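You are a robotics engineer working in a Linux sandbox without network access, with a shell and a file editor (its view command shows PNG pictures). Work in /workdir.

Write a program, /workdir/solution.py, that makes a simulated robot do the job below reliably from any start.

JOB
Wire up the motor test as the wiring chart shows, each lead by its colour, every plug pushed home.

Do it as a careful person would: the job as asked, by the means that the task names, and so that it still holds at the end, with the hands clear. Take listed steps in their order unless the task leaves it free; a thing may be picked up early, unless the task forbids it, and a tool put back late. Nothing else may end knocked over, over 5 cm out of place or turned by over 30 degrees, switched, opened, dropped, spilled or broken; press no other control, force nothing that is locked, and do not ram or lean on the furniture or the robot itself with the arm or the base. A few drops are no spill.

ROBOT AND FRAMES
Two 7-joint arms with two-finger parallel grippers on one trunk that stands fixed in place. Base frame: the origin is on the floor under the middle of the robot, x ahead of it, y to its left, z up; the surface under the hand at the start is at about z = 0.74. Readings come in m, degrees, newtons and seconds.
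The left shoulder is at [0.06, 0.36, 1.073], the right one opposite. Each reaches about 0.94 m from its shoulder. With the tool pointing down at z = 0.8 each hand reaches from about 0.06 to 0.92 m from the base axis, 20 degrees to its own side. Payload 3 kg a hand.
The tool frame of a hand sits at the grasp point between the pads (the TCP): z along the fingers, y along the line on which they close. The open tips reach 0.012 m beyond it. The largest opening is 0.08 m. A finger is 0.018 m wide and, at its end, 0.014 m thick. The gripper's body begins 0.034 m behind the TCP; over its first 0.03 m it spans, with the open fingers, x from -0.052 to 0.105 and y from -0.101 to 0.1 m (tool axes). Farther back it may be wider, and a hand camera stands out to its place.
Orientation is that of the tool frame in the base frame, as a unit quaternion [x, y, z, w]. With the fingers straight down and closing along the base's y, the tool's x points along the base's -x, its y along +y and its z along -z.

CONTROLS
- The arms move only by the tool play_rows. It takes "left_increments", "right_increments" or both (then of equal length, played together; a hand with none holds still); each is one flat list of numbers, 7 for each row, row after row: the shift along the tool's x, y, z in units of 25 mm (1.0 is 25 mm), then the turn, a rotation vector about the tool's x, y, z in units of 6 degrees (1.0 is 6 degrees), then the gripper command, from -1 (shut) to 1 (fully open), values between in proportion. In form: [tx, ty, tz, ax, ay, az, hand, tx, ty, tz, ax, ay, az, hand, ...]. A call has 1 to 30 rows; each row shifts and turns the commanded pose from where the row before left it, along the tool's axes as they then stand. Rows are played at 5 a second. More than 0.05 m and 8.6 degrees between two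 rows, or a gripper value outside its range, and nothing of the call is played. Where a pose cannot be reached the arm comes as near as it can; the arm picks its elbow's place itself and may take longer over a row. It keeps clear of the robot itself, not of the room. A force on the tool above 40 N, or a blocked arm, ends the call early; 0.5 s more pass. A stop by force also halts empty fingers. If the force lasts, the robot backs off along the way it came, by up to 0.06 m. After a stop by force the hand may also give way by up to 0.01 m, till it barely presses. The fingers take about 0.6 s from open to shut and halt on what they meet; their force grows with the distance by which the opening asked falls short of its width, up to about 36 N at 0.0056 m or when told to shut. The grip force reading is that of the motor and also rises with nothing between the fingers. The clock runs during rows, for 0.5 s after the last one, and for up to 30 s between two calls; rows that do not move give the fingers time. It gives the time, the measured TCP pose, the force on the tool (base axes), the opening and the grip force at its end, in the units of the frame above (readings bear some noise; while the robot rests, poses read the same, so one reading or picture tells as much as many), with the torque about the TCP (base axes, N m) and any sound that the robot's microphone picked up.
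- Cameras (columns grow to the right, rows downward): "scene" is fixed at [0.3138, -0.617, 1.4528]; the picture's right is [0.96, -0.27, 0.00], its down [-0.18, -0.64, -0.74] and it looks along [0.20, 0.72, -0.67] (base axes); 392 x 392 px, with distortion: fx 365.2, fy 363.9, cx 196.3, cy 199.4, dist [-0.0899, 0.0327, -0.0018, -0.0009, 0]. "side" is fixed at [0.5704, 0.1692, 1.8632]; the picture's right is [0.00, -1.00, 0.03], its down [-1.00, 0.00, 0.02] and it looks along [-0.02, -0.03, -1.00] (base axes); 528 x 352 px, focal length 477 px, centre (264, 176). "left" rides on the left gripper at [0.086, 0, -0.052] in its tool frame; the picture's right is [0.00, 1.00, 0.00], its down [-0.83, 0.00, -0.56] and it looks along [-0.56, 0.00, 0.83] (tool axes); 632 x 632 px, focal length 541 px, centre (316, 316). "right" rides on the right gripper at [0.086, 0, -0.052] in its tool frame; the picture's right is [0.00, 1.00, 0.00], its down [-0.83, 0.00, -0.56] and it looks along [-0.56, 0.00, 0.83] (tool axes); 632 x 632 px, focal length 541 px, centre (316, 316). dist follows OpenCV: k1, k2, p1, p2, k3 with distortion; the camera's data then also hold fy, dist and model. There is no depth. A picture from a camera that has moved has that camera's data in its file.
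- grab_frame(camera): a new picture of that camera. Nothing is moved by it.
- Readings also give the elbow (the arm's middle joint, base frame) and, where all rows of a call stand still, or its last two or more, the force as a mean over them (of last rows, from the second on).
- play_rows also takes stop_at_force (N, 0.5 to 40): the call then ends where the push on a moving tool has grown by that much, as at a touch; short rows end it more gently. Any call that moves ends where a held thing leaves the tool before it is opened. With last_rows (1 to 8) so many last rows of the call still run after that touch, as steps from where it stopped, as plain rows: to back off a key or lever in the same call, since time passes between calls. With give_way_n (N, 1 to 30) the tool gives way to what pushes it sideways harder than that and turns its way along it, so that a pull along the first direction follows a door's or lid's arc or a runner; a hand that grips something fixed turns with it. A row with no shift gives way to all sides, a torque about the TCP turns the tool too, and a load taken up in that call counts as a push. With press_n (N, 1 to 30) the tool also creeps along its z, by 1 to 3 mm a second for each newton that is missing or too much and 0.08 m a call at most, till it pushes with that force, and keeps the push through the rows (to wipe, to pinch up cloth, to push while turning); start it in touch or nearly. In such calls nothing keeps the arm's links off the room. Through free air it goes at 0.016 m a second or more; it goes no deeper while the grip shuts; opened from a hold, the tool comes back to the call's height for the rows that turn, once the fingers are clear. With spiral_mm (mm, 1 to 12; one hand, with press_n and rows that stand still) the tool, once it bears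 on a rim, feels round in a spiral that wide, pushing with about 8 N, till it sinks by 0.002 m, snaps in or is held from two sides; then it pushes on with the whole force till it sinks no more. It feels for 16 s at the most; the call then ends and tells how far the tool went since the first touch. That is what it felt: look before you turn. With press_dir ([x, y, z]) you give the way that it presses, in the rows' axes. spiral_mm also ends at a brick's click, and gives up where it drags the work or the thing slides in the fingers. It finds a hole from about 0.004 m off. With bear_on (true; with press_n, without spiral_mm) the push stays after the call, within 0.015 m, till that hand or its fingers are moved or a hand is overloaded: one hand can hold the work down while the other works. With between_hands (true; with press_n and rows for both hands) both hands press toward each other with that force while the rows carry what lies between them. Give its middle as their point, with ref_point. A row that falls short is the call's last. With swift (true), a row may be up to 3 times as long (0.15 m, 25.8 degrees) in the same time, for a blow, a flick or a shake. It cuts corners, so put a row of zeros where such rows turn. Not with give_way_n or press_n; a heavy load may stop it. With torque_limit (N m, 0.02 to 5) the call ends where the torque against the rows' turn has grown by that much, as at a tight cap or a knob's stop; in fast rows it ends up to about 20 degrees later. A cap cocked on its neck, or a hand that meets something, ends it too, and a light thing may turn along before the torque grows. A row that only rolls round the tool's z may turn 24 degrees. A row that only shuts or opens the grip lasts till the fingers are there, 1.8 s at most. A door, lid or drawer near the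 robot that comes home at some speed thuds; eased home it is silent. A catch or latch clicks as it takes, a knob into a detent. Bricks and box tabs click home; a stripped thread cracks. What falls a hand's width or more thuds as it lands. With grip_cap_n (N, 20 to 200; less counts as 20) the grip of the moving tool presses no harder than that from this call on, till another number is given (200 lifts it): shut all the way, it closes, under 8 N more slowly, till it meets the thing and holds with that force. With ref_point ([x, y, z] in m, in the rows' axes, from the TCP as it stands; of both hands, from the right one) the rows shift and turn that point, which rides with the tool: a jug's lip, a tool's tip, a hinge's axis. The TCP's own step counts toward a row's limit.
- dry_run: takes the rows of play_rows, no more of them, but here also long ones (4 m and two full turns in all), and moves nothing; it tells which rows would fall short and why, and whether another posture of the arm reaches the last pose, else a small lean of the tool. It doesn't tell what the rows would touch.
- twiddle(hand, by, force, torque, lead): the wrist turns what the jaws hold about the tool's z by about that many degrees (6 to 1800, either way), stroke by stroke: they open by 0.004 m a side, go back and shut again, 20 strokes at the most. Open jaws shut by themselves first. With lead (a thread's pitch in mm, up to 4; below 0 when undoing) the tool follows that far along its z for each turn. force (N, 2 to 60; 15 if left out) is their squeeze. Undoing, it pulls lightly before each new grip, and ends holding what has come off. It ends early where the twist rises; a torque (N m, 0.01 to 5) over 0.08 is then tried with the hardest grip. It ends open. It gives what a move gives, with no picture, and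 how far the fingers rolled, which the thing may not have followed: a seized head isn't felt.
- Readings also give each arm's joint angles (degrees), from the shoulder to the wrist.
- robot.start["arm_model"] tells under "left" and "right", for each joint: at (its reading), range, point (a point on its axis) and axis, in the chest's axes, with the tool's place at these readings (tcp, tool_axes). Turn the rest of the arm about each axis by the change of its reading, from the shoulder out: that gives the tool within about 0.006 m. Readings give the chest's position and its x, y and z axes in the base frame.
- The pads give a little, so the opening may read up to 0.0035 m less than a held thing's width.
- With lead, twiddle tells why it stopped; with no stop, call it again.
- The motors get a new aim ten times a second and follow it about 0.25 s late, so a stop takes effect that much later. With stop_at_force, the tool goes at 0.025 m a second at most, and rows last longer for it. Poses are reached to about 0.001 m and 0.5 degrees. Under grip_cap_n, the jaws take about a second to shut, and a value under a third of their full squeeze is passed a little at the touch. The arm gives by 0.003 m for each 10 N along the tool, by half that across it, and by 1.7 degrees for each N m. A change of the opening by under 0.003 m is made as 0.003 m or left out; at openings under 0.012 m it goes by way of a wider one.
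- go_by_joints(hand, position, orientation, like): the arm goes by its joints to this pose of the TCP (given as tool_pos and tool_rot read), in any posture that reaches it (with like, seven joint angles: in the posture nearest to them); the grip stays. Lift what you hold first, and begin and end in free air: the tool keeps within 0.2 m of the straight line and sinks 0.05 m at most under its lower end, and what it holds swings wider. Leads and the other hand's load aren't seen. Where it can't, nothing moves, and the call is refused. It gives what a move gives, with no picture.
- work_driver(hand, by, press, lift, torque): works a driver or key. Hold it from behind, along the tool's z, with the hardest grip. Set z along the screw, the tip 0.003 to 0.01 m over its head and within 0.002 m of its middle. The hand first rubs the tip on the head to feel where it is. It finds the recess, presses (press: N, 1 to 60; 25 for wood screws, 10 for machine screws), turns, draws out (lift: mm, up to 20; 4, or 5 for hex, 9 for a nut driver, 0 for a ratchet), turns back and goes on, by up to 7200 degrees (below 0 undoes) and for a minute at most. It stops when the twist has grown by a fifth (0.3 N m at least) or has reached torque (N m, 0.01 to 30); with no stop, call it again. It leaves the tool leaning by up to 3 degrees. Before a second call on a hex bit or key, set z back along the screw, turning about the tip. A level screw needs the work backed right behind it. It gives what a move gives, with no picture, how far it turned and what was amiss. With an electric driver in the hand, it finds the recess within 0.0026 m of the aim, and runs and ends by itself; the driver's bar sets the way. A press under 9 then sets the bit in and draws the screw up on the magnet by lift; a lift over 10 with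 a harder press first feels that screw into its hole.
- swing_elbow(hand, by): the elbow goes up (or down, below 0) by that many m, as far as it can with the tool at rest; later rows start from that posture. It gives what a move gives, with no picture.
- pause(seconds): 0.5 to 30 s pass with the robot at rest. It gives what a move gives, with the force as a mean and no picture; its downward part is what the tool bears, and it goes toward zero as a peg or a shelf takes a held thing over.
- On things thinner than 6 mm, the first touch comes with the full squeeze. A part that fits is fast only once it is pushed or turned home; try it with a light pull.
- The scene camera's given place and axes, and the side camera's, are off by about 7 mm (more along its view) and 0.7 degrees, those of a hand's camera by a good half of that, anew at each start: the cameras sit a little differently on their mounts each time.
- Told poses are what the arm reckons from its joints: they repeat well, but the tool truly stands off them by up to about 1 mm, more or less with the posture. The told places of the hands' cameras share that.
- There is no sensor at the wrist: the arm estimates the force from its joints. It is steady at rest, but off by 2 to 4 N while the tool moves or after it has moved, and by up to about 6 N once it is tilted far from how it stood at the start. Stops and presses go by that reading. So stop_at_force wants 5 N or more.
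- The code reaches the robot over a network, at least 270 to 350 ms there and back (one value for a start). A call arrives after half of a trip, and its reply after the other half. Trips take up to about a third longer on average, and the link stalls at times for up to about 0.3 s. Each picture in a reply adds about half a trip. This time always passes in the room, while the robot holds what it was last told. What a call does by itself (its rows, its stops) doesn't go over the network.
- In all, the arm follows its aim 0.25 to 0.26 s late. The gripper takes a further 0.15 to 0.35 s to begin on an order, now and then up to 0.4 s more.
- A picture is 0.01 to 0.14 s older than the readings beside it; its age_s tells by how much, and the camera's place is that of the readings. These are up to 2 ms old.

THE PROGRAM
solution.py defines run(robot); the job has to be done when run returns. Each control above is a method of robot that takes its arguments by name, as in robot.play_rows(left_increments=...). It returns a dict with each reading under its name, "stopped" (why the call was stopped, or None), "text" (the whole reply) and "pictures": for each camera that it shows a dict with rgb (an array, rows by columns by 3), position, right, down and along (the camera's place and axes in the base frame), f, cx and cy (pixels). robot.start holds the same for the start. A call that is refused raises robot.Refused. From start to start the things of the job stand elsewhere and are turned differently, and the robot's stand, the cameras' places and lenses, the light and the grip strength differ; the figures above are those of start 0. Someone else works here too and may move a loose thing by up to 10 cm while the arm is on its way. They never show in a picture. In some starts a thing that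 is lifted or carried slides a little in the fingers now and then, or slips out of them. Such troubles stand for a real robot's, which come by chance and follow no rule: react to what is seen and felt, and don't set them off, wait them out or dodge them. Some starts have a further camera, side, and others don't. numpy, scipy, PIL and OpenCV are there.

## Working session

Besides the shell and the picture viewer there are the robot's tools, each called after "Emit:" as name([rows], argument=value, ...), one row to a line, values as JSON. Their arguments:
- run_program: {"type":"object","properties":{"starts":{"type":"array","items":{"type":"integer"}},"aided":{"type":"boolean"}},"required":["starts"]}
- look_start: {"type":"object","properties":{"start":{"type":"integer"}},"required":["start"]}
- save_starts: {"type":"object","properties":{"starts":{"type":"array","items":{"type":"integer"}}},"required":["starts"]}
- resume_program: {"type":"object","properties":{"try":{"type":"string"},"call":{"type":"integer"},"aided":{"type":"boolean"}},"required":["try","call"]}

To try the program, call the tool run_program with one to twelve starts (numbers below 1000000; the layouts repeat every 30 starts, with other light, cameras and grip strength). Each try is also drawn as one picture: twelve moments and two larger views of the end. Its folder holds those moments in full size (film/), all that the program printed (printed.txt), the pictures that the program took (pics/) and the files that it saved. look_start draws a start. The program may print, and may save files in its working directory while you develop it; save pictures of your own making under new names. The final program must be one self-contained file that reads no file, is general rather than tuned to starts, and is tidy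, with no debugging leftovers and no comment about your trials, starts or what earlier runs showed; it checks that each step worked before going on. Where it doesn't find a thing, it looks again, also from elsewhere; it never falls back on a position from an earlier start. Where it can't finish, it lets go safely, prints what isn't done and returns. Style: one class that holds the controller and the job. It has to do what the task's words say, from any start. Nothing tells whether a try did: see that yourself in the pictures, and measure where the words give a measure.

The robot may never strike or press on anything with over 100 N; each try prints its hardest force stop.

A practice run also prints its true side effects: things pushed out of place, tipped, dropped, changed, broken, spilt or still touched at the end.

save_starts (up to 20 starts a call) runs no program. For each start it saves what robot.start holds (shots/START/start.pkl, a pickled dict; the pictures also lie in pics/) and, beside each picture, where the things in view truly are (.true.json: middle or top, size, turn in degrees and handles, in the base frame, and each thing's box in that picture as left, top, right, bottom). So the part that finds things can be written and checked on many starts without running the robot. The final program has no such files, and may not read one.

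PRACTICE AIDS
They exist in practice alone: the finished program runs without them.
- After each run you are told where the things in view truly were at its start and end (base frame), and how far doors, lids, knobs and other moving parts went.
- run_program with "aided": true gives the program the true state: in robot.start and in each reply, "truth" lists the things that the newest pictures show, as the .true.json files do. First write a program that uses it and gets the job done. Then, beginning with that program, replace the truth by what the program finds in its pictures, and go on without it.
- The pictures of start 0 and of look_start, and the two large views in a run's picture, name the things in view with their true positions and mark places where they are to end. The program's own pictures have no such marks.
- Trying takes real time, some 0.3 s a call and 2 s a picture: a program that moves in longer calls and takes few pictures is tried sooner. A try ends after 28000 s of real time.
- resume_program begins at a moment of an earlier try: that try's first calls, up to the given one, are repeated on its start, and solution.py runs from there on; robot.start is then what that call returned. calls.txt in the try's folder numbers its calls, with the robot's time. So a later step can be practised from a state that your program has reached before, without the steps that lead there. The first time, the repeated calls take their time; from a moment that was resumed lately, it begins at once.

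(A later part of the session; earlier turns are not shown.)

```bash
cd /workdir && cat src/c_vision.py
```

```text
    # ------------------------------------------------------------------ seeing

    def snapshot(self, hand):
        picture = self.robot.grab_frame(camera=hand)["pictures"][hand]
        return Thing(hand=hand, rgb=picture["rgb"].astype("f4"), focal=picture["f"],
                     centre=np.array([picture["cx"], picture["cy"]]) - 0.5,
                     place=np.array(picture["position"], float),
                     axes=np.array([picture[key] for key in ("right", "down", "along")], float).T,
                     tool=self.place(hand), tool_axes=self.axes(hand), width=self.width(hand))

    def calibrate(self, shots):
        """Finds a hand camera's colour cast, and from the pads' edges its true place on the hand."""
        shot = shots[0]
        grey = blur(np.mean([np.log(s.rgb.mean(2) + 20) for s in shots], 0), 1.3)
        across, down = cv2.Sobel(grey, cv2.CV_32F, 1, 0) / 8, cv2.Sobel(grey, cv2.CV_32F, 0, 1) / 8
        half, edges = np.mean([s.width for s in shots]) / 2, []
        for side in (-1, 1):
            for start, end, slope in (((0.009, 0.0092, -0.0055), (0.009, 0.0092, 0.0065), side * across),
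                                      ((0.007, 0.00815, -0.0065), (-0.007, 0.00815, -0.0065), side * across),
                                      ((0.009, 0.002, 0.0084), (0.009, 0.008, 0.0084), -0.5 * down)):
                points = (np.linspace(start, end, 10) + [0, half, 0]) * [1, side, 1]
                edges.append(((points @ shot.tool_axes.T + shot.tool - shot.place) @ shot.axes, slope))

        def match(shifts, roll=0.0):
            total = 0
            for points, slope in edges:
                local = (points - shifts[:, None]) @ turned(roll)
                found = sample(slope, local[..., :2] / local[..., 2:] * shot.focal + shot.centre)
                total = total + np.sqrt(np.maximum(found.mean(1), 1e-4))
            return total / len(edges)

        shifts = np.concatenate([lattice(np.arange(-0.012, 0.012, 0.0003), np.arange(-0.013, 0.013, 0.0004),
                                         depth).reshape(-1, 3) for depth in np.arange(-0.018, 0.018, 0.0007)])
        first = np.append(shifts[match(shifts).argmax()] * 1000, 0)
        best = minimize(lambda x: -match(x[None, :3] / 1000, x[3])[0], first, method="Nelder-Mead",
                        options=dict(initial_simplex=np.vstack([first, first + 0.3 * np.eye(4)]),
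                                     xatol=0.01, fatol=1e-6))
        table = np.median(np.concatenate([s.rgb[20:300:4, ::4].reshape(-1, 3) for s in shots]), 0)
        gain = WOOD_RGB / table
        gain /= gain.mean()
        note("calibrate", shot.hand, best.x.round(2), round(-best.fun, 2), gain.round(2), table)  #D
        return Thing(shift=best.x[:3] / 1000, roll=best.x[3], gain=gain.astype("f4"),
                     level=float(table @ gain + 18), quality=-best.fun)

    def develop(self, shot):
        """Adds the true camera pose, chroma and brightness, and a mask of the own fingers."""
        camera = self.cameras[shot.hand]
        view = Thing(**vars(shot))
        view.place, view.axes = shot.place + shot.axes @ camera.shift, shot.axes @ turned(camera.roll)
        view.rgb = shot.rgb * camera.gain + 6
        soft = blur(view.rgb, 0.7)
        total = soft.sum(2)
        chroma = -np.diff(soft, axis=2) / total[..., None]
        wooden = np.linalg.norm(chroma - WOOD, axis=2) < 0.035
        level = np.median(total[wooden]) if wooden.mean() > 0.15 else 0.8 * camera.level
        view.tones = np.dstack([chroma, np.log(total / level)]).astype("f4")
        view.free = np.ones(total.shape, "f4")
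        for side in (-1, 1):
            corners = np.array([(x, side * (shot.width / 2 + y), z) for x in (-0.0095, 0.0095) for y, z in (
                (-0.0005, 0.011), (0.013, 0.011), (-0.0005, -0.008), (0.018, -0.008), (0.012, -0.034),
                (0.036, -0.034))]) @ shot.tool_axes.T + shot.tool
            cv2.fillConvexPoly(view.free, cv2.convexHull(pixels(view, corners).astype("i4")), 0.0)
        view.shares = {}
        return view

    def look(self, hand):
        return self.develop(self.snapshot(hand))

    @staticmethod
    def share(view, colour):
        """How much each pixel looks like a lead of this colour, from 0 to 1."""
        if colour not in view.shares:
            way = np.array(LEADS[colour]) - WOOD
            length = np.linalg.norm(way)
            offset = view.tones[..., :2] - WOOD
            along, beside = offset @ way / length ** 2, offset @ [-way[1], way[0]] / length
            if colour == "black":
                dark = -view.tones[..., 2]
                share = (np.clip(2 * dark + 1.6 * np.minimum(along, 1) - 1.2, 0, 1) * np.clip(along / 0.3, 0, 1)
                         * np.clip(4 * dark - 0.4, 0, 1) * np.clip(4.4 - 2 * along, 0, 1))
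            else:
                share = np.clip((along - 0.3) / 0.4, 0, 1)
            share *= np.exp(-0.5 * (beside / 0.07) ** 2)
            view.shares[colour] = share.astype("f4")
        return view.shares[colour]

    @staticmethod
    def find_ring(view, guess, reach=0.006):
        """The middle of the socket ring near the guess, and how clear it is."""
        circle = np.array([heading(angle) for angle in range(0, 360, 12)])
        rings = np.array([0.0012, 0.0027, 0.0044, 0.0082, 0.0108])[:, None, None] * circle
        tones = view.tones * np.float32([1, 1, 0.15])
        centre = np.array(guess, float)
        if sample(view.free, pixels(view, centre)) < 0.99:
            return centre, 0.0
        for radius, pitch in ((reach, 0.0005), (0.0006, 0.0001)):
            steps = np.arange(-radius, radius + 1e-9, pitch)
            centres = (lattice(steps, steps) + centre).reshape(-1, 3)
            where = pixels(view, centres[:, None, None] + rings)
            seen = sample(tones, where)
            valid = sample(view.free, where[:, 4]) > 0.99

            def typical(values):
                return np.sort(values * valid, 1)[:, 5:24].mean(1)

            step = seen[:, 3] - seen[:, 4]
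            outline = typical(np.einsum("nkc,nc->nk", step, unit(np.median(step, 1))))
            hole, rim, face = seen[:, 0, :, 2], seen[:, 1, :, 2], seen[:, 2, :, 2]
            core = np.maximum(typical(rim - np.maximum(hole, face)), 0.5 * typical(face - hole))
            score = outline + np.maximum(core, 0)
            centre = centres[score.argmax()]
        return centre, float(score.max())

    def cable_over(self, view, hole, colours):
        """The way from a hole to the cable that crosses its socket, if one does."""
        circle = np.array([heading(angle) for angle in range(0, 360, 5)])
        chords = []
        for colour in colours:
            share = sample(self.share(view, colour), pixels(view, hole + np.multiply.outer((0.012, 0.0135), circle)))
            ridge = share.mean(0) - np.maximum(np.roll(share, 5, 1), np.roll(share, -5, 1)).mean(0)
            first = ridge.argmax()
            second = np.where(circle @ circle[first] < 0.5, ridge, 0).argmax()
            offset = 0.0127 * np.linalg.norm(circle[first] + circle[second]) / 2
            if ridge[second] > 0.15: note("   ridge", colour, ridge[first].round(2), ridge[second].round(2), offset.round(4))  #D
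            if ridge[second] > 0.35 and offset < 0.009:
                way = unit(np.cross(circle[first] - circle[second], UP))
                chords.append((offset, way if way @ circle[first] > 0 else -way))
                note("cable", colour, "offset %.1f" % (offset * 1000), ridge[first].round(2), ridge[second].round(2))  #D
        return min(chords, key=lambda chord: chord[0])[1] if chords else None

    def socket(self, name):
        box, label = name.split()
        return self.on_box(self.boxes[box], *BOXES[box]["sockets"][label][:2])

    @staticmethod
    def on_box(box, x, y):
        return box.place + turned(box.yaw) @ [x, y, 0]

    def match_box(self, name, views):
        """Matches a painted plan of the box to the views, then sets it by its socket rings."""
        model, pitch = BOXES[name], 0.002
        x0, x1, y0, y1 = model["body"]
        rim = 0.02 if name == "stand" else -0.004
        plan = lattice(np.arange(x0 - rim, x1 + rim + pitch, pitch), np.arange(y0 - rim, y1 + rim + pitch, pitch))
        weights = np.float32([1, 1, 0.02 if name == "stand" else 0.08])
        tone = {key: np.float32([a, b, np.log(c)]) * weights for key, (a, b, c) in PAINTS.items()}
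        painted = np.where(within(plan, (x0 - 0.004, x1, y0, y1))[..., None], tone[model["paint"]], tone["wood"])
        for paint, area in model["marks"]:
            painted[within(plan, area)] = tone[paint]
        for x, y, paint in model["sockets"].values():
            painted[np.linalg.norm(plan - [x, y, 0], axis=2) < 0.0095] = tone[paint]
        painted = blur(painted, 0.8)

        steps, middle = np.arange(-0.44, 0.44, pitch), np.array([0.63, 0.05, model["top"]])
        mosaic, cover = 0, 1e-6
        for view in views:
            where = pixels(view, lattice(steps, steps) + middle)
            glare = sample(blur(view.tones[..., 2], 5), where)
            weight = 1e4 * (sample(view.free, where) * np.exp(
                -((where - view.centre) ** 2).sum(2) / 250 ** 2 - 6 * glare))[..., None]
            tones = view.tones * weights
            for colour in set(self.laid) - {"black", "red", model["paint"]}:
                dyed = (blur(self.share(view, colour), 1.5) > 0.15).astype("u1")
                tones[cv2.morphologyEx(dyed, cv2.MORPH_TOPHAT, np.ones((23, 23))) > 0] = tone[model["paint"]]
            mosaic, cover = mosaic + weight * sample(blur(tones, 1.5), where), cover + weight
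        mosaic, guesses = (mosaic / cover).astype("f4"), []
        known = self.boxes.get(name)
        for yaw in np.arange(-60, 61, 3) + known.yaw if known else range(-36, 37, 3):
            image = sample(mosaic, ((lattice(steps, steps) @ turned(yaw).T)[..., 1::-1] - steps[0]) / pitch)
            score = cv2.matchTemplate(image, painted, cv2.TM_CCOEFF_NORMED)
            mean = cv2.boxFilter(image[..., :2], -1, plan.shape[1::-1], anchor=(0, 0))
            score -= 3 * np.linalg.norm(mean - painted[..., :2].mean((0, 1)), axis=2)[:len(score), :score.shape[1]]
            for i, j in peaks(score, 3, 15):
                place = middle + turned(yaw) @ ([steps[i], steps[j], 0] - plan[0, 0])
                if within(place, WORKTOP) and not (known and span(place, known.place) > 0.2):
                    guesses.append(Thing(name=name, place=place, yaw=yaw, score=float(score[i, j])))
        rivals = []
        for guess in sorted(guesses, key=lambda g: -g.score):
            if len(rivals) < 3 and all(span(guess.place, rival.place) > 0.03 for rival in rivals):
                rivals.append(guess)
        for rival in rivals:
            self.set_by_rings(rival, views)
            rival.score += 0.4 * np.mean(self.signs(rival, views))
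        note("box", name, [(r.place[:2].round(3), round(r.yaw), round(r.score, 2)) for r in rivals])  #D
        return [rival for rival in rivals if rival.score > 0.5]

    def signs(self, box, views):
        """How clearly the views show the plug, or else the ring, of each socket of a box, from 0 to 1."""
        signs = []
        for label, (x, y, _) in BOXES[box.name]["sockets"].items():
            place, colour = self.on_box(box, x, y), self.home.get(f"{box.name} {label}")
            signs.append(max(self.stands_at(view, place, colour) / 0.9 if colour else self.find_ring(view, place)[1] / 0.2
                             for view in views))
        return np.minimum(signs, 1)

    def find_boxes(self, views):
        """Takes the best set of matches in which no two boxes share a place."""
        def matches(name):
            if name not in self.boxes:
                return self.match_box(name, views)
            known, signs = self.boxes[name], self.signs(self.boxes[name], views)
            known.score = 0.3 + 0.4 * signs.mean()
            return [known] if signs.min() > 0.5 else self.match_box(name, views) + [known]

        sets = [boxes for boxes in product(*map(matches, BOXES))
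                if all(span(self.on_box(a, 0.03, 0), self.on_box(b, 0.03, 0)) > 0.08
                       for a, b in combinations(boxes, 2))]
        if sets:
            self.boxes = {box.name: box for box in max(sets, key=lambda boxes: sum(b.score for b in boxes))}
        return bool(sets)

    def set_by_rings(self, box, views):
        """Shifts and turns a box onto the rings of its empty sockets."""
        planned, found = [], []
        for label, (x, y, _) in BOXES[box.name]["sockets"].items():
            if f"{box.name} {label}" not in self.home:
                centre, clearness = max((self.find_ring(view, self.on_box(box, x, y), 0.008) for view in views),
                                        key=lambda ring: ring[1])
                if clearness > 0.07:
                    planned.append([x, y, 0])
                    found.append(centre)
        if len(found) > 1:
            a, b = np.array(planned) - np.mean(planned, 0), np.array(found) - np.mean(found, 0)
            box.yaw = bearing([(a * b).sum(), np.cross(a, b)[:, 2].sum()])
        if found:
            box.place = np.mean(found, 0) - turned(box.yaw) @ np.mean(planned, 0)

    def read_chart(self, view, foot):
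        """Pairs the terminals by the colours of their dots on the chart, which leans near foot."""
        size = view.focal / np.linalg.norm(view.place - foot)
        paper = ((np.linalg.norm(view.tones[..., :2] - PAINTS["white"][:2], axis=2) < 0.05)
                 & (view.tones[..., 2] > np.percentile(view.tones[..., 2], 95) - 0.55)).astype("u1")
        clear = view.free * self.off_solids(view)
        _, labels, stats, _ = cv2.connectedComponentsWithStats(cv2.morphologyEx(
            cv2.morphologyEx(paper * (clear > 0), cv2.MORPH_CLOSE, np.ones((5, 5))),
            cv2.MORPH_OPEN, np.ones((5, 5))))
        if len(stats) < 2:
            return {}
        sheet = np.zeros(paper.shape, "f4")
        cv2.fillConvexPoly(sheet, cv2.convexHull(cv2.findNonZero(
            (labels == 1 + stats[1:, cv2.CC_STAT_AREA].argmax()).astype("u1"))), 1.0)
        steps = np.arange(-16, 17) / size
        radius = np.linalg.norm(lattice(steps, steps), axis=2)
        disc, halo = (radius < 0.0042).astype("f4"), ((radius > 0.008) & (radius < 0.012)).astype("f4")
        around = cv2.filter2D(paper.astype("f4"), -1, halo / halo.sum())
        white = np.median(view.tones[(sheet > 0) & (paper > 0)], 0)
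        ink = np.clip((white[2] - 0.6 - view.tones[..., 2]) / 0.4, 0, 1) * (
            np.linalg.norm(view.tones[..., :2] - white[:2], axis=2) < 0.08)
        hues = {colour: unit(np.array(chroma) - white[:2]) for colour, chroma in LEADS.items() if colour != "black"}
        tint = view.tones[..., :2] - white[:2]
        dots = []
        for colour in LEADS:
            dyed = ink if colour == "black" else np.clip(
                np.linalg.norm(tint, axis=2) / 0.08 - 0.7, 0, 1) * (unit(tint) @ hues[colour] > 0.9)
            score = cv2.filter2D(dyed.astype("f4"), -1, disc / disc.sum()) * np.minimum(around / 0.6, 1)
            score = blur(score * sheet * clear, 1)
            for i, j in peaks(score, 2, int(0.015 * size)):
                dots.append(Thing(colour=colour, score=score[i, j], place=on_plane(
                    view, (j, i), foot, unit(np.array([-1.0, 0.0, 0.6])))))
        note("dots", [(d.colour[:3], round(float(d.score), 2)) for d in dots])  #D
        if min(dot.score for dot in dots) < 0.55:
            return {}

        def misfit(row):
            places = np.array([dot.place for dot in row])
            return np.linalg.svd(places - places.mean(0))[1][1]

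        back = sorted(min(combinations(dots, 6), key=misfit), key=lambda dot: -dot.place[1])
        along = unit(back[-1].place - back[0].place)
        front = sorted((dot for dot in dots if all(dot is not b for b in back)), key=lambda dot: dot.place @ along)

        def depth(dot):
            return np.linalg.norm(np.cross(dot.place - back[0].place, along))

        note('chart', misfit(back), [d.colour[:3] for d in back], [(d.colour[:3], round(depth(d), 3)) for d in front])  #D
        if misfit(back) > 0.022 or min(depth(dot) for dot in front) < 0.02:
            return {}
        order = back + sorted(front[:2], key=depth) + sorted(front[2:4], key=depth) + front[4:]
        names = BACK_ROW + ["stand A", "stand C", "stand B", "stand D", "voltmeter NEG", "voltmeter POS"]
        return {colour: [name for name, dot in zip(names, order) if dot.colour == colour] for colour in LEADS}

    def find_plugs(self, view, colour, ground=TABLE):
        """The plugs of a colour that lie flat on ground of this height, the clearest first."""
        share = self.share(view, colour) * view.free
        steps = np.arange(-0.4, 0.4, 0.0015)
        floor = lattice(steps, steps) + on_plane(view, view.centre, (ground + RADIUS) * UP)
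        where = pixels(view, floor)
        image = sample(share, where)
        likely = (blur(image, 2) > 0.5) & (blur(image, 10) < 0.6) & (sample(self.off_solids(view, ground, 0), where) > 0.5)
        middles = floor[likely]
        middles = middles[(self.ground(middles) == ground) & within(middles, WORKTOP)]
        layers = np.dstack([share, np.maximum(share, 0.5 * (1 - view.free))]) - 0.5

        def mean(layer, xs, ys, angle):
            points = lattice(np.linspace(*xs), [y * side for y in ys for side in (-1, 1)]).reshape(-1, 3)
            return sample(layers, pixels(view, middles[:, None] + points @ turned(angle).T))[..., layer].mean(1) + 0.5

        scores = np.zeros((36, len(middles)))
        for k in range(36 if len(middles) else 0):
            barrel = mean(0, (-0.012, 0.012, 7), (0.001, 0.004), k * 10)
            flanks = mean(1, (-0.017, 0.017, 8), (0.0085, 0.011), k * 10)
            front = mean(1, (0.019, 0.026, 3), (0.003, 0.005), k * 10)
            neck = mean(0, (-0.028, -0.017, 5), (0.001,), k * 10)
            shoulders = mean(1, (-0.031, -0.022, 3), (0.005, 0.0075), k * 10)
            scores[k] = (barrel - flanks) * (1 - 0.8 * front) * (1 - 0.7 * shoulders) * (0.4 + 0.6 * neck)
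        plugs = []
        while len(plugs) < 6 and scores.size and scores.max() > 0.3:
            k, n = np.unravel_index(scores.argmax(), scores.shape)
            axis = heading(k * 10)
            guess = Thing(colour=colour, front=middles[n] + axis * BARREL / 2, axis=axis)
            plug = self.fit_plug(view, guess, turned(k * 10), (3, 3, 0.3, 1, 10))
            plug.score = scores[k, n] * (0.6 * plug.sides + 0.4 * plug.face) * (0.4 + 0.3 * sum(self.ends(view, plug)))
            plug.view, plug.ground = view, ground
            plug.parts = (scores[k, n], *self.ends(view, plug))  #D
            plugs.append(plug)
            scores[:, within((middles - middles[n]) @ turned(k * 10), (-0.028, 0.015, -0.008, 0.008))] = 0
        return sorted((plug for plug in plugs if plug.score > 0.2), key=lambda plug: -plug.score)

    def ends(self, view, plug):
        """How clearly a lying plug has a pin before it and a cable behind it, each from 0 to 1."""
        frame = turned(bearing(plug.axis))
        lengths = np.linspace(0.002, 0.022, 9)[:, None] * [1, 0, 0] + np.array([0, -0.005, 0.005])[:, None, None] * [0, 1, 0]
        tails = np.array([lengths @ turned(180 + bend).T + [-back, shift, -0.002] for bend in range(-120, 121, 6)
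                          for back in (0.04, 0.046) for shift in (-0.002, 0, 0.002)])
        where = pixels(view, plug.front + tails @ frame.T)
        if plug.colour == "black":
            seen = -sample(view.tones[..., 2], where) / 0.4
        else:
            seen = sample(self.share(view, plug.colour), where) / 0.6
        ridge = np.where(sample(view.free, where[:, 0]) > 0.5, np.clip(seen[:, 0] - seen[:, 1:].max(1), 0, 1), 0.6)
        strip = lattice(np.linspace(0.006, 0.012, 5), [-0.0045, -0.001, 0, 0.001, 0.0045])
        tones = sample(view.tones * np.float32([1, 1, 0.15]), pixels(view, plug.front + strip @ frame.T))
        contrast = np.linalg.norm(tones[:, 1:4, None] - tones[:, None, ::4], axis=3).min(2).max(1)
        return float(np.clip(contrast / 0.07, 0, 1).mean()), float(ridge.mean(1).max())

    @staticmethod
    def outline(view, front, axis):
        """Pixels on a plug's outline and their outward normals, for one pose or many."""
        along, radius, angle, end = SPOTS.T[..., None]
        axis = axis[..., None, :]
        centres = front[..., None, :] + along * axis
        ahead = ((view.place - centres) * axis).sum(-1, keepdims=True)
        toward = view.place - centres - ahead * axis
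        grazing = np.minimum(radius / np.linalg.norm(toward, axis=-1, keepdims=True), 0.99)
        near = np.where(end == 0, grazing, -np.sign(ahead) * end * np.cos(np.radians(angle)))
        radial = near * unit(toward) + np.sign(angle) * np.sqrt(1 - near ** 2) * np.cross(axis, unit(toward))
        points = centres + radius * radial
        tangent = np.where(end == 0, axis, np.cross(axis, radial))
        outward = np.where(end == 0, radial, end * axis)
        where = pixels(view, points)
        normal = unit(pixels(view, points + 1e-4 * tangent) - where)[..., ::-1] * [1, -1]
        return where, normal * np.sign(((pixels(view, points + 1e-4 * outward) - where) * normal).sum(-1))[..., None]

    def trace(self, view, colour, where, normal, scope):
        """Moves outline pixels along their normals onto the barrel's edge; tells how sure each is."""
        offsets = np.arange(-scope, scope + 0.01, 0.5)
        normal = normal[:, None]
        line = where[:, None] + offsets[:, None] * normal
        contrast = np.linalg.norm(np.sqrt(sample(view.rgb, line + 1.2 * normal))
                                  - np.sqrt(sample(view.rgb, line - 1.2 * normal)), axis=2)
        share = self.share(view, colour)
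        drop = sample(share, line - 3 * normal) - sample(share, line + 3 * normal)
        merit = (np.minimum(contrast, 2 + 0.2 * contrast) * np.clip(drop + 0.1, 0, 0.5)
                 * np.exp(-0.5 * (offsets / scope) ** 2))
        rough = offsets[merit.argmax(1)]
        weight = (contrast * np.exp(-0.5 * ((offsets - rough[:, None]) / 2) ** 2)) ** 4 + 1e-9
        offset = (weight * offsets).sum(1) / weight.sum(1)
        return where + offset[:, None] * normal[:, 0], np.clip((merit.max(1) - 0.15) / 0.4, 0, 1)

    def fit_plug(self, view, plug, frame, leeway):
        """Fits a barrel to the edges in a view.

        The frame's first axis lies along the plug. The leeway is how far off the guess may be: in
        shifts along the frame's axes (mm), then in turns about its second and third (degrees).
        """
        leeway = np.array(leeway, float)

        def posed(x):
            axis = Rotation.from_rotvec(frame @ [0, x[3], x[4]], degrees=True).apply(plug.axis)
            return plug.front + frame @ x[:3] / 1000 + (axis - plug.axis) * BARREL / 2, axis

        def misses(x):
            return ((self.outline(view, *posed(x))[0] - edges) * normals).sum(1)

        def residuals(x):
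            miss = misses(x)
            return np.append(0.85 * trust * np.sign(miss) * np.sqrt(np.log1p(miss ** 2)), x / leeway)

        x = np.zeros(5)
        for scope in (0.004, 0.002, 0.0008):
            where, normals = self.outline(view, *posed(x))
            edges, trust = self.trace(view, plug.colour, where, normals,
                                      2 + scope * view.focal / np.linalg.norm(view.place - plug.front))
            trust[ON_PIN] = 0
            x = least_squares(residuals, x, x_scale=leeway, max_nfev=15, xtol=1e-3, ftol=1e-3).x
        agree = trust * (np.abs(misses(x)) < 1.5)
        front, axis = posed(x)
        return Thing(colour=plug.colour, front=front, axis=axis,
                     sides=float(agree[PARTS == "sides"].mean()), face=float(agree[PARTS == "face"].mean()))

    def edges(self, view, colour):
        """Edge strength in 16 directions: of the edges that lead out of this colour, and of all."""
        def slopes(image):
            return np.stack([cv2.Sobel(image, cv2.CV_32F, *order) / 8 for order in ((1, 0), (0, 1))], -1)

        light = slopes(np.sqrt(blur(view.rgb, 1)))
        own = slopes(blur(-1.5 * view.tones[..., 2] if colour == "black" else self.share(view, colour), 1.5))
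        maps = []
        for angle in np.arange(16) * 22.5:
            across, along = turned(angle).T[:2, :2].astype("f4")
            step = np.maximum(np.linalg.norm(light @ across, axis=2) - 0.7 * np.linalg.norm(light @ along, axis=2), 0)
            strength = 1.25 * step / (step + 0.25)
            maps.append([strength * np.clip(own @ across / -0.04, 0, 1), strength])
        return np.array(maps)

    def find_held(self, view, plug, turns):
        """Finds a plug between the pads, where it may have slid and turned by one of these angles."""
        side, middle = view.tool_axes[:, 1], self.middle(plug)
        sight = unit(middle - view.place)
        frame = np.array([np.cross(side, sight), sight, side]) / 1000
        sharp = self.edges(view, plug.colour)
        broad = np.array([[cv2.dilate(image, np.ones((5, 7))) for image in pair] for pair in sharp])
        share = blur(self.share(view, plug.colour), 2) - 0.5

        def posed(x):
            axes = Rotation.from_rotvec(x[:, 3:] * side, degrees=True).apply(plug.axis)
            return middle + x[:, :3] @ frame + axes * BARREL / 2, axes

        def merit(x, maps):
            fronts, axes = posed(x)
            where, normal = self.outline(view, fronts, axes)
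            way = np.round(np.arctan2(normal[..., 1], normal[..., 0]) * 8 / np.pi).astype(int) % 16
            column, row = np.clip(np.round(where), 0, len(share) - 1).astype(int).transpose(2, 0, 1)
            cosine = axes @ -sight
            sine = np.sqrt(1 - cosine ** 2)
            shown = ~ON_PIN | (np.outer(sine, SPOTS[:, 0] - 0.0005) > -RADIUS * cosine[:, None])
            seen = maps[way, ON_PIN.astype(int), row, column] * shown
            left, right = np.split((seen - 0.45 * shown)[:, PARTS == "pin"], 2, 1)
            neck, pin = (sample(share, pixels(view, fronts + axes * length)) for length in (-0.04, 0.01))
            shift = x[:, :3] @ frame
            sag = np.abs((np.cross(axes, side) * shift).sum(1))
            return (sum(weight * seen[:, PARTS == part].mean(1)
                        for part, weight in (("sides", 1), ("face", 1.2), ("back", 0.8), ("tip", 0.5)))
                    + 0.06 * sine * (left + right + 2 * np.minimum(left, right)).sum(1) + 0.3 * (neck - pin)
                    - 0.012 * np.minimum(np.abs(x[:, 3]), 20 + 0.2 * np.abs(x[:, 3]))
                    - 30 * np.linalg.norm(shift, axis=1) - 60 * np.minimum(sag, 0.004))

        grid = np.array(list(product(range(-10, 11), (-4, 0, 4), (-1, 0, 1), turns)), float)
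        scores, found, chance = merit(grid, broad), [], np.random.default_rng(0)
        for _ in range(4):
            best = grid[scores.argmax()]
            scores[(np.abs(grid - best) < [2.5, 9, 9, 11]).all(1)] = -np.inf
            for spread in (1, 0.6, 0.35, 0.2):
                near = best + chance.normal(size=(200, 4)) * [0.6, 2, 0.5, 3 * (len(turns) > 1)] * spread
                best = near[np.argsort(merit(near, sharp))[-8:]].mean(0)
            found.append(best)
        fronts, axes = posed(np.array(found))
        scores = merit(np.array(found), sharp)
        return Thing(colour=plug.colour, front=fronts[scores.argmax()], axis=axes[scores.argmax()], score=scores.max())

    def ground(self, points):
        """Height of the table or of the box top under these points."""
        height = np.full(points.shape[:-1], TABLE)
        for name, box in self.boxes.items():
            height[within((points - box.place) @ turned(box.yaw), BOXES[name]["body"])] = BOXES[name]["top"]
        return height

    def off_solids(self, view, ground=TABLE, margin=0.005):
        """Mask of the pixels that show no box or seated plug that rises above this ground."""
        mask = np.ones(view.free.shape, "f4")
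        for origin, yaw, (x0, x1, y0, y1), top in self.solids():
            if top > ground:
                corners = np.array(list(product((x0 - margin, x1 + margin), (y0 - margin, y1 + margin), (ground, top))))
                where = pixels(view, corners @ turned(yaw).T + origin * [1, 1, 0])
                cv2.fillConvexPoly(mask, cv2.convexHull(np.clip(where, -1e4, 1e4).astype("i4")), 0.0)
        return mask

    def stands_at(self, view, place, colour):
        """How much of an upright plug a view shows at this place, from 0 to 1."""
        steps = np.arange(-0.006, 0.0061, 0.002)
        feet = lattice(steps, steps).reshape(-1, 1, 3) + place
        where = pixels(view, feet + np.linspace(0.003, 0.036, 12)[:, None] * UP)
        return float(sample(blur(self.share(view, colour) * view.free, 2), where).mean(1).max())
```

```bash
cd /workdir && cat dev/x1.py; echo ------; cat dev/t37.py; echo -----; cat dev/ed.py; echo ----; cat dev/h.py; ls dev v | head -120
```

```text
CASES = {22: [("red", "left", (0.432, 0.379), 125, 0.28)],
         0: [("green", "left", (0.45, 0.23), 200, 0.26)],
         25: [("black", "right", (0.512, -0.262), -125, 0.28)],
         14: [("green", "left", (0.603, 0.242), 175, 0.26), ("black", "right", (0.448, -0.227), -105, 0.26)],
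         18: [("green", "left", (0.449, 0.216), 205, 0.28)],
         27: [("green", "left", (0.555, 0.353), 180, 0.18)]}
class X(Wiring):
    want = None
    def best_grasp(self, plugs):
        hand, at = self.want
        plugs = sorted(plugs, key=lambda p: span(self.middle(p), at))[:1]
        return min((w for p in plugs for w in self.grasps(p) if w.hand == hand and w.plug.axis @ tool_axes(w.attitude)[:, 0] > 0), key=lambda w: w.cost, default=None)
    def shifts(self, old):
        self.survey()
        note("SHIFTS", {k: (((b.place - old[k][0]) * 1000)[:2].round().tolist(), round(b.yaw - old[k][1])) for k, b in self.boxes.items() if span(b.place, old[k][0]) > 0.003})
    def go(self):
        self.chart={'black':['supply NEG','stand A'],'red':['supply POS','switch IN'],'yellow':['switch OUT','ammeter POS'],'blue':['ammeter NEG','stand B'],'purple':['stand C','voltmeter NEG'],'green':['stand D','voltmeter POS']}
        self.survey()
        for colour, hand, at, way, length in CASES[int(os.getcwd().split("start")[-1])]:
            old = {k: (b.place.copy(), b.yaw) for k, b in self.boxes.items()}
            self.want = hand, at
            g = self.approach(colour)
            note("take", self.take(g), g.place, g.attitude)
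            yaw = self.wrist_yaw(hand, way + 180)
            self.move({hand: [goal(g.place + UP * 0.012, (g.attitude[0], 0, 0), step=0.01)]})
            for s in np.arange(0.04, length + 0.021, 0.04):
                s = min(s, length)
                self.move({hand: [goal(g.place + heading(way) * s + UP * (0.012 + 0.15 * s), (yaw, 0, 0), step=0.012)]})
                note("PULL %.2f" % s, self.force(hand), true_plugs(colour))
                if round(s / 0.04) % 2: self.snapshot(hand)
            top = self.place(hand)
            for z in (0.87, 0.95, 1.03, 1.11, 1.2):
                self.move({hand: [goal([*top[:2], z], (yaw, 0, 0), step=0.02)]})
                note("PULL up %.2f" % z, self.force(hand), true_plugs(colour))
            self.move({hand: [goal([*top[:2], 0.99], (yaw, 0, 0), step=0.02)]})
            self.untwist(hand)
            self.move({hand: [goal([0.42, SIDE[hand] * 0.38, 0.97], (0, 0, 0)), goal([0.42, SIDE[hand] * 0.38, 0.78], (0, 0, 0))]})
            self.set_fingers(hand, 0.04)
            self.shifts(old)
def run(robot):
    try: X(Tape(robot)).go()
    except Exception:
        import traceback; note(traceback.format_exc()); raise
------
from h import *
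import glob
quiet()
def first(run):
    sh=[]; f=open('/workdir/runs/%s/tape.pkl'%run,'rb')
    while len(sh)<6:
        name,kw,r=pickle.load(f)
        if isinstance(r,str): continue
        if name!='grab_frame': st=r; continue
        h=kw['camera']; p=r['pictures'][h]
        sh.append(Thing(hand=h,rgb=cv2.imdecode(p['rgb'],1).astype('f4'),focal=p['f'],centre=np.array([p['cx'],p['cy']])-0.5,place=np.array(p['position']),axes=np.array([p[k] for k in('right','down','along')]).T,tool=np.array(st[h+'_tool_pos']),tool_axes=Rotation.from_quat(st[h+'_tool_rot']).as_matrix(),width=st[h+'_opening']))
    return sh
def layout(k):
    run=[os.path.basename(r) for r in sorted(glob.glob('/workdir/runs/0[12]?_start%d'%k)) if os.path.basename(r)[:3] in('017','018','022','024','025','026')][-1]
    f='/workdir/dev/lay/%d.pkl'%k; os.makedirs('/workdir/dev/lay',exist_ok=True)
    w=Wiring(Tape(None,'/workdir/runs/'+run,1)); sh=first(run)
    if os.path.exists(f): w.cameras,w.boxes=pickle.load(open(f,'rb')); w.overview=[w.develop(s) for s in sh]
    else:
        w.cameras={hand:w.calibrate([s for s in sh if s.hand==hand]) for hand in SIDE}
        w.overview=[w.develop(s) for s in sh]; assert w.find_boxes(w.overview); pickle.dump((w.cameras,w.boxes),open(f,'wb'))
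    w.chart={'black':['supply NEG','stand A'],'red':['supply POS','switch IN'],'yellow':['switch OUT','ammeter POS'],'blue':['ammeter NEG','stand B'],'purple':['stand C','voltmeter NEG'],'green':['stand D','voltmeter POS']}
    return w
if __name__=='__main__':
    for k in map(int,sys.argv[1:]):
        w=layout(k); res=0.00125
        G=lattice(np.arange(0.95,0.3,-res),np.arange(0.62,-0.5,-res),TABLE+0.002); m=0;c=1e-9
        for v in w.overview:
            wh=pixels(v,G); wt=sample(v.free*(1e-4+w.off_solids(v,TABLE,0.0)),wh)[...,None]*np.exp(-((wh-v.centre)**2).sum(2,keepdims=True)/120**2).astype('f8')*1e20
            m=m+wt*sample(v.rgb,wh)*400/np.median(v.rgb.sum(2)); c=c+wt
        im=np.clip(m/c,0,255).astype('u1')[...,::-1].copy()
        px=lambda p:(int((0.62-p[1])/res),int((0.95-p[0])/res))
        for b in w.boxes.values():
            x0,x1,y0,y1=BOXES[b.name]['body']
            cv2.fillConvexPoly(im,np.array([px(w.on_box(b,x,y)) for x,y in((x0,y0),(x0,y1),(x1,y1),(x1,y0))]),(200,200,200))
        cv2.putText(im,str(k),(5,30),0,1,(255,255,255),2)
        cv2.imwrite('lay/%d.png'%k,im)
-----
def sub(f, old, new, cnt=1):
    s=open(f).read(); assert s.count(old)>=1, old; open(f,'w').write(s.replace(old,new,cnt))
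def between(f, a, b, new):
    s=open(f).read(); i=s.index(a); j=s.index(b,i) if b else len(s); open(f,'w').write(s[:i]+new+s[j:])
A='/workdir/src/a_head.py'; B='/workdir/src/b_motion.py'; D='/workdir/src/d_job.py'; C='/workdir/src/c_vision.py'; Z='/workdir/src/z_dev.py'
----
import sys; sys.path.insert(0,'/workdir/dev')
import sol
from sol import *
from mont import mont
def quiet(): sol.note=lambda *a:None
def surveyed(run):
    f='/workdir/runs/%s/w.pkl'%run
    w=Wiring(Tape(None,'/workdir/runs/'+run,9999))
    if os.path.exists(f):
        d=pickle.load(open(f,'rb')); w.cameras,w.boxes,w.chart=d[:3]; w.overview=[w.develop(s) for s in shots(run)[:6]]
    else:
        w.survey(); pickle.dump((w.cameras,w.boxes,w.chart),open(f,'wb'))
    return w
def tape(run):
    f=open('/workdir/runs/%s/tape.pkl'%run,'rb'); o=[]
    try:
        while 1: o.append(pickle.load(f))
    except Exception: return o
def shots(run,only=None):
    o=[]
    for n,(name,kw,r) in enumerate(tape(run)):
        if isinstance(r,str): continue
        if name!='grab_frame': st=r; continue
        h=kw['camera']; p=r['pictures'][h]
        if only is not None and n not in only or h not in SIDE: continue
        o.append(Thing(n=n,hand=h,rgb=cv2.imdecode(p['rgb'],1).astype('f4'),focal=p['f'],centre=np.array([p['cx'],p['cy']])-0.5,place=np.array(p['position']),axes=np.array([p[k] for k in('right','down','along')]).T,tool=np.array(st[h+'_tool_pos']),tool_axes=Rotation.from_quat(st[h+'_tool_rot']).as_matrix(),width=st[h+'_opening'],truth=r.get('truth')))
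    return o
def topview(views,res=0.002,z=TABLE):
    G=lattice(np.arange(0.95,0.2,-res),np.arange(0.75,-0.65,-res),z); m=0;c=1e-6
    for v in views:
        wh=pixels(v,G); wt=sample(v.free,wh)[...,None]*np.exp(-((wh-v.centre)**2).sum(2,keepdims=True)/90**2).astype('f8')*1e20
        m=m+wt*sample(v.rgb,wh)*400/np.median(v.rgb.sum(2)); c=c+wt
    return np.clip(m/c,0,255).astype('u1')[...,::-1].copy(),G
dev:
an.sh
ba.py
base.py
boxes.pkl
c1.py
c2.py
e1.py
e2.py
e3.py
e30.py
e31.py
e32.py
e33.py
e4.py
e40.py
e41.py
e42.py
e5.py
e6.py
e7.py
e8.py
ed.py
h.py
held.pkl
hv.py
k1.py
k2.py
k3.py
kin.py
lay
lg.sh
lying.pkl
mkheld.py
mock.py
mont.py
mv.py
p1.py
p2.py
pk.py
press.pkl
sol.py
t1.py
t10.py
t11.py
t12.py
t12.txt
t13.py
t13.txt
t14.py
t14.txt
t15.py
t16.py
t16.txt
t17.py
t18.py
t19.py
t2.py
t20.py
t21.py
t22.py
t23.py
t3.py
t31.py
t32.py
t33.py
t34.py
t35.py
t36.py
t37.py
t38.py
t39.py
t4.py
t40.py
t5.py
t6.py
t7.py
t8.py
u.py
x1.py
x2.py
xv.sh

v:
L0.png
L1.png
L2.png
a.png
b.png
o.txt
side0.png
side1.png
side2.png
side3.png
side4.png
```

View /workdir/v/L2.png

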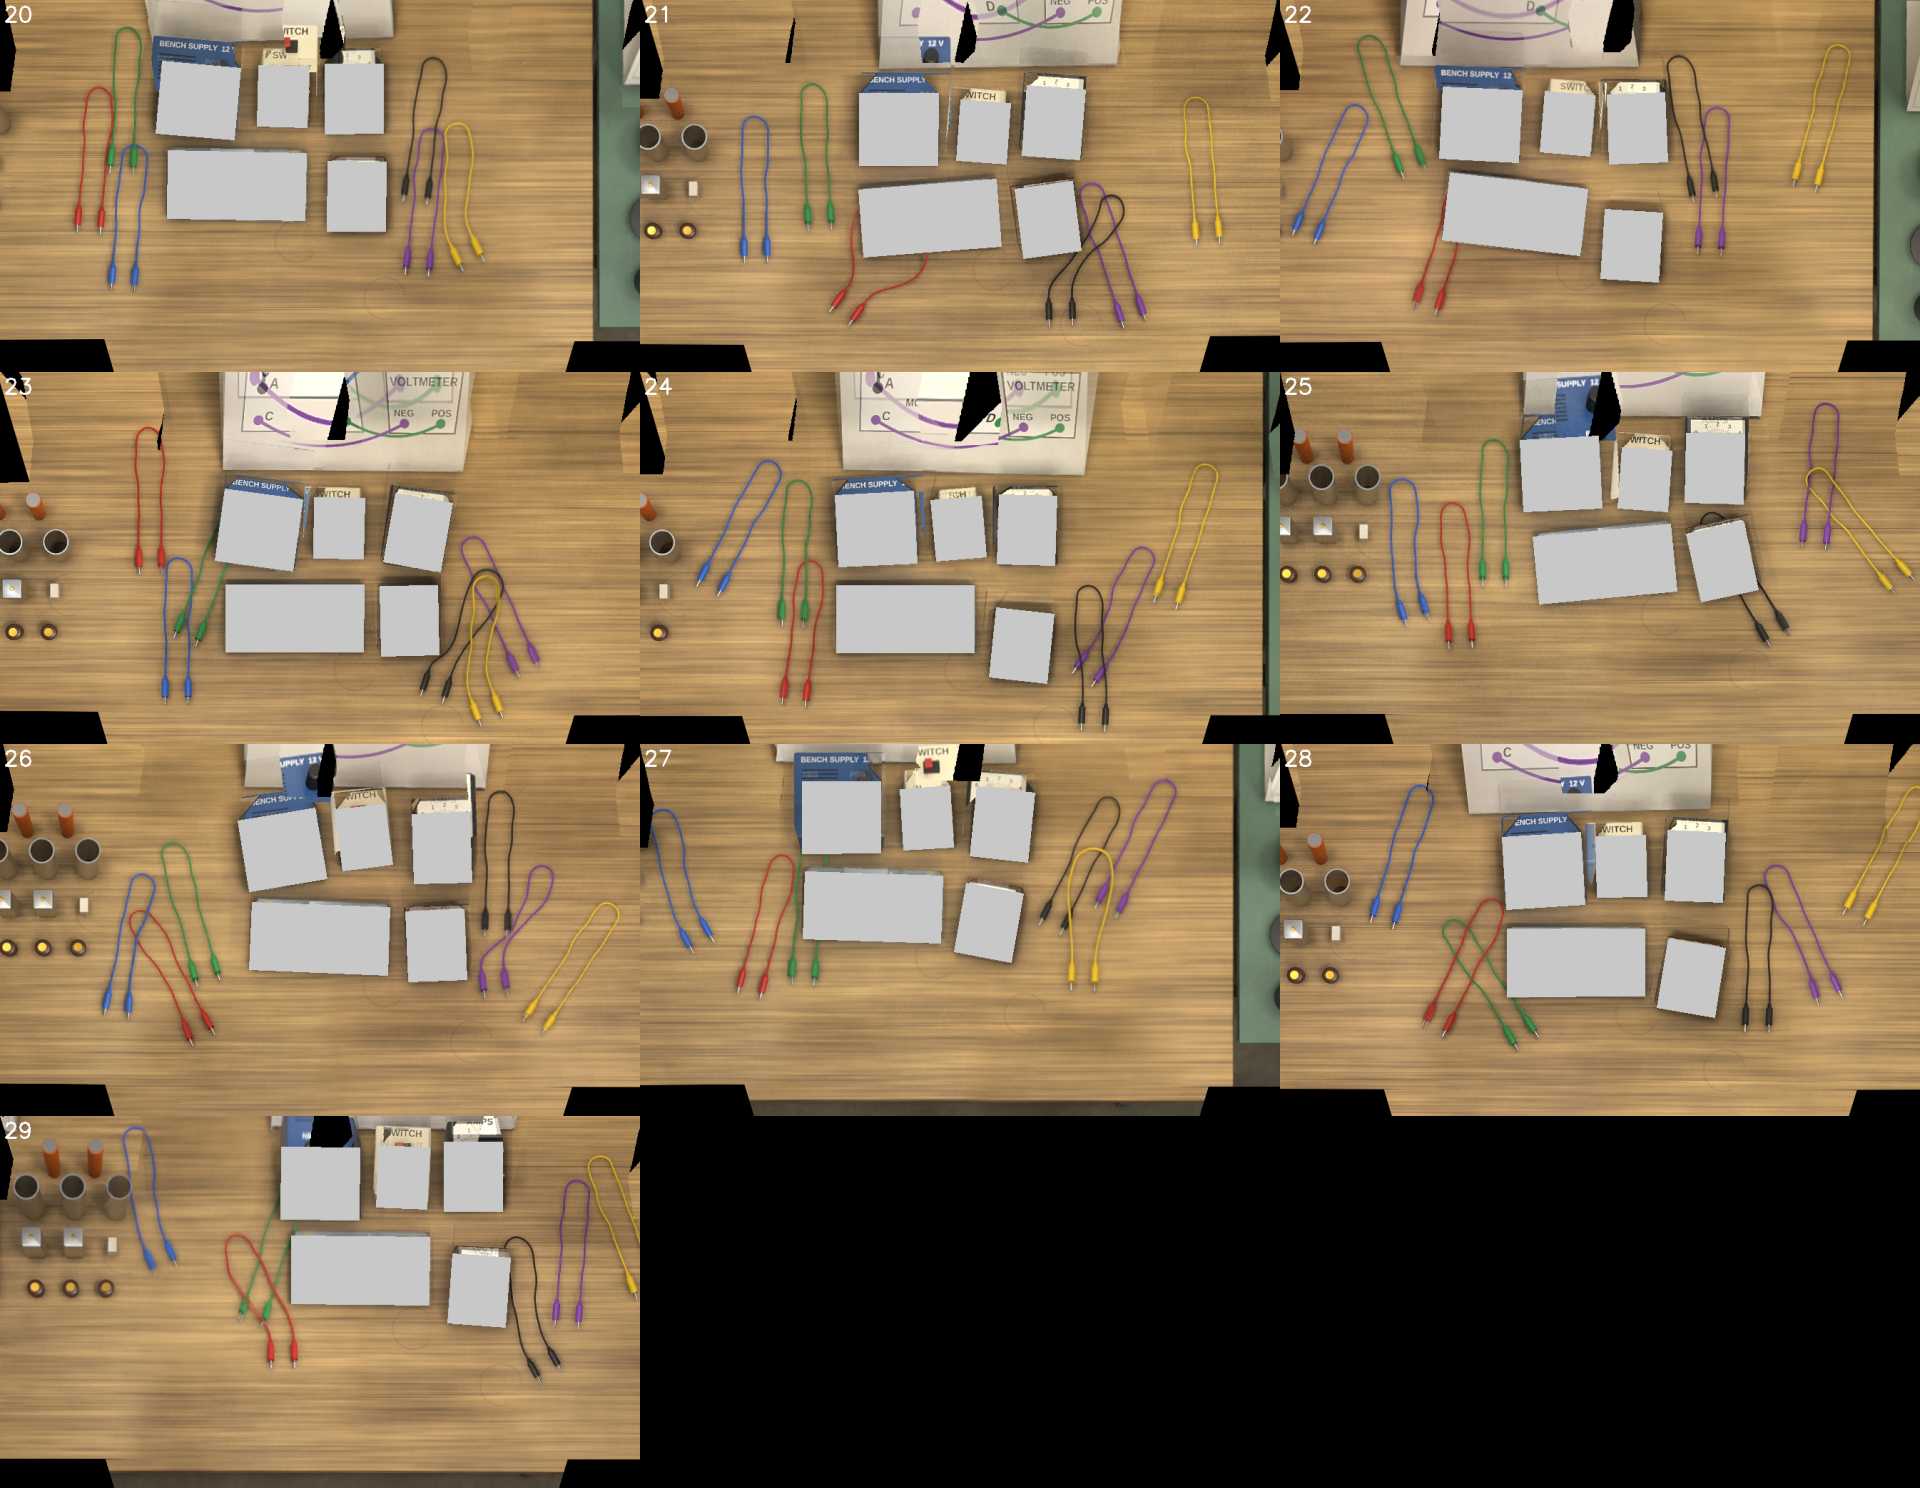

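```bash
cd /workdir && cat dev/lg.sh dev/an.sh dev/xv.sh; cat dev/pk.py; cat dev/mv.py; ls runs | tail -30
```

```text
#!/bin/bash
# usage: lg.sh run from to [pattern to drop]
awk -v a=$2 -v b=$3 '$1+0>=a && $1+0<=b' /workdir/runs/$1/log.txt | grep -v "${4:- box \|dots\|chart\|{.bla}" | cut -c1-${5:-190}
#!/bin/bash
for r in /workdir/runs/$1_start*; do echo "## $(basename $r) pecks $(grep -c peck $r/log.txt) sweeps $(grep -c ' sweep' $r/log.txt) $(grep ' seated' $r/log.txt | tail -1 | grep -o '0\.[0-9]*' | sort | head -2 | tr '\n' ' ')"; grep "SETBACK\|SPRANG\|RUNUP\|SLID\|STOP\|shake\|outward\|REFUSED\|False\|press 30\|Trace\|Error" $r/log.txt | cut -c1-${2:-150}; done
#!/bin/bash
cd /workdir; python3 - "$1" "$2" <<'P'
import sys
s=open('dev/sol.py').read()+open('dev/'+sys.argv[1]).read().replace('VARIANT',sys.argv[2]); compile(s,'s','exec'); open('solution.py','w').write(s)
P
from h import *
# usage: pk.py out cols size run:n,n run:n
out,cols,size=sys.argv[1],int(sys.argv[2]),int(sys.argv[3]); ims=[]
for a in sys.argv[4:]:
    run,ns=a.split(':'); 
    for s in shots(run,[int(x) for x in ns.split(',')]):
        im=cv2.resize(s.rgb.astype('u1')[...,::-1].copy(),(size,size),interpolation=cv2.INTER_AREA)
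        cv2.putText(im,'%s %d %s'%(run,s.n,s.hand[0]),(5,16),0,0.5,(0,255,255),1); ims.append(im)
while len(ims)%cols: ims.append(ims[0]*0)
cv2.imwrite(out,np.vstack([np.hstack(ims[i:i+cols]) for i in range(0,len(ims),cols)]))
# prints when seated plugs (hence boxes) moved, per the truth log
from h import *
for run in sys.argv[1:]:
    seats=[]; prev=0
    homes=[int(l.split()[0]) for l in open('/workdir/runs/%s/log.txt'%run) if ' home ' in l]
    for n,(name,kw,r) in enumerate(tape(run)):
        if name!='grab_frame' or isinstance(r,str) or not r.get('truth'): continue
        for t in r['truth']:
            if t['name'].endswith('plug') and t['tilt']<6 and min(abs(t['centre'][2]-z) for z in (.783,.801,.821))<0.0015:
                c=np.array(t['centre']); m=[s for s in seats if s[0]==t['name'] and abs(s[1][2]-c[2])<0.004]
                m=min(m,key=lambda s:span(s[1],c)) if m else None
                if m is None or (span(m[1],c)>0.04 and t['name'][0]=='y' and sum(s[0]==t['name'] for s in seats)<2): seats.append([t['name'],c,n]); continue
                if span(m[1],c)>0.003: print(run,'calls %d-%d'%(m[2],n),t['name'],m[1],'->',c)
                m[1]=c; m[2]=n
024_start12
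024_start13
024_start14
024_start15
024_start16
024_start17
024_start3
024_start8
025_start14
025_start17
025_start18
025_start19
025_start20
025_start21
025_start22
025_start23
026_start24
026_start25
026_start26
026_start27
026_start28
026_start29
027_start0
027_start14
027_start18
027_start22
027_start25
027_start27
028_start20
029_start20
```

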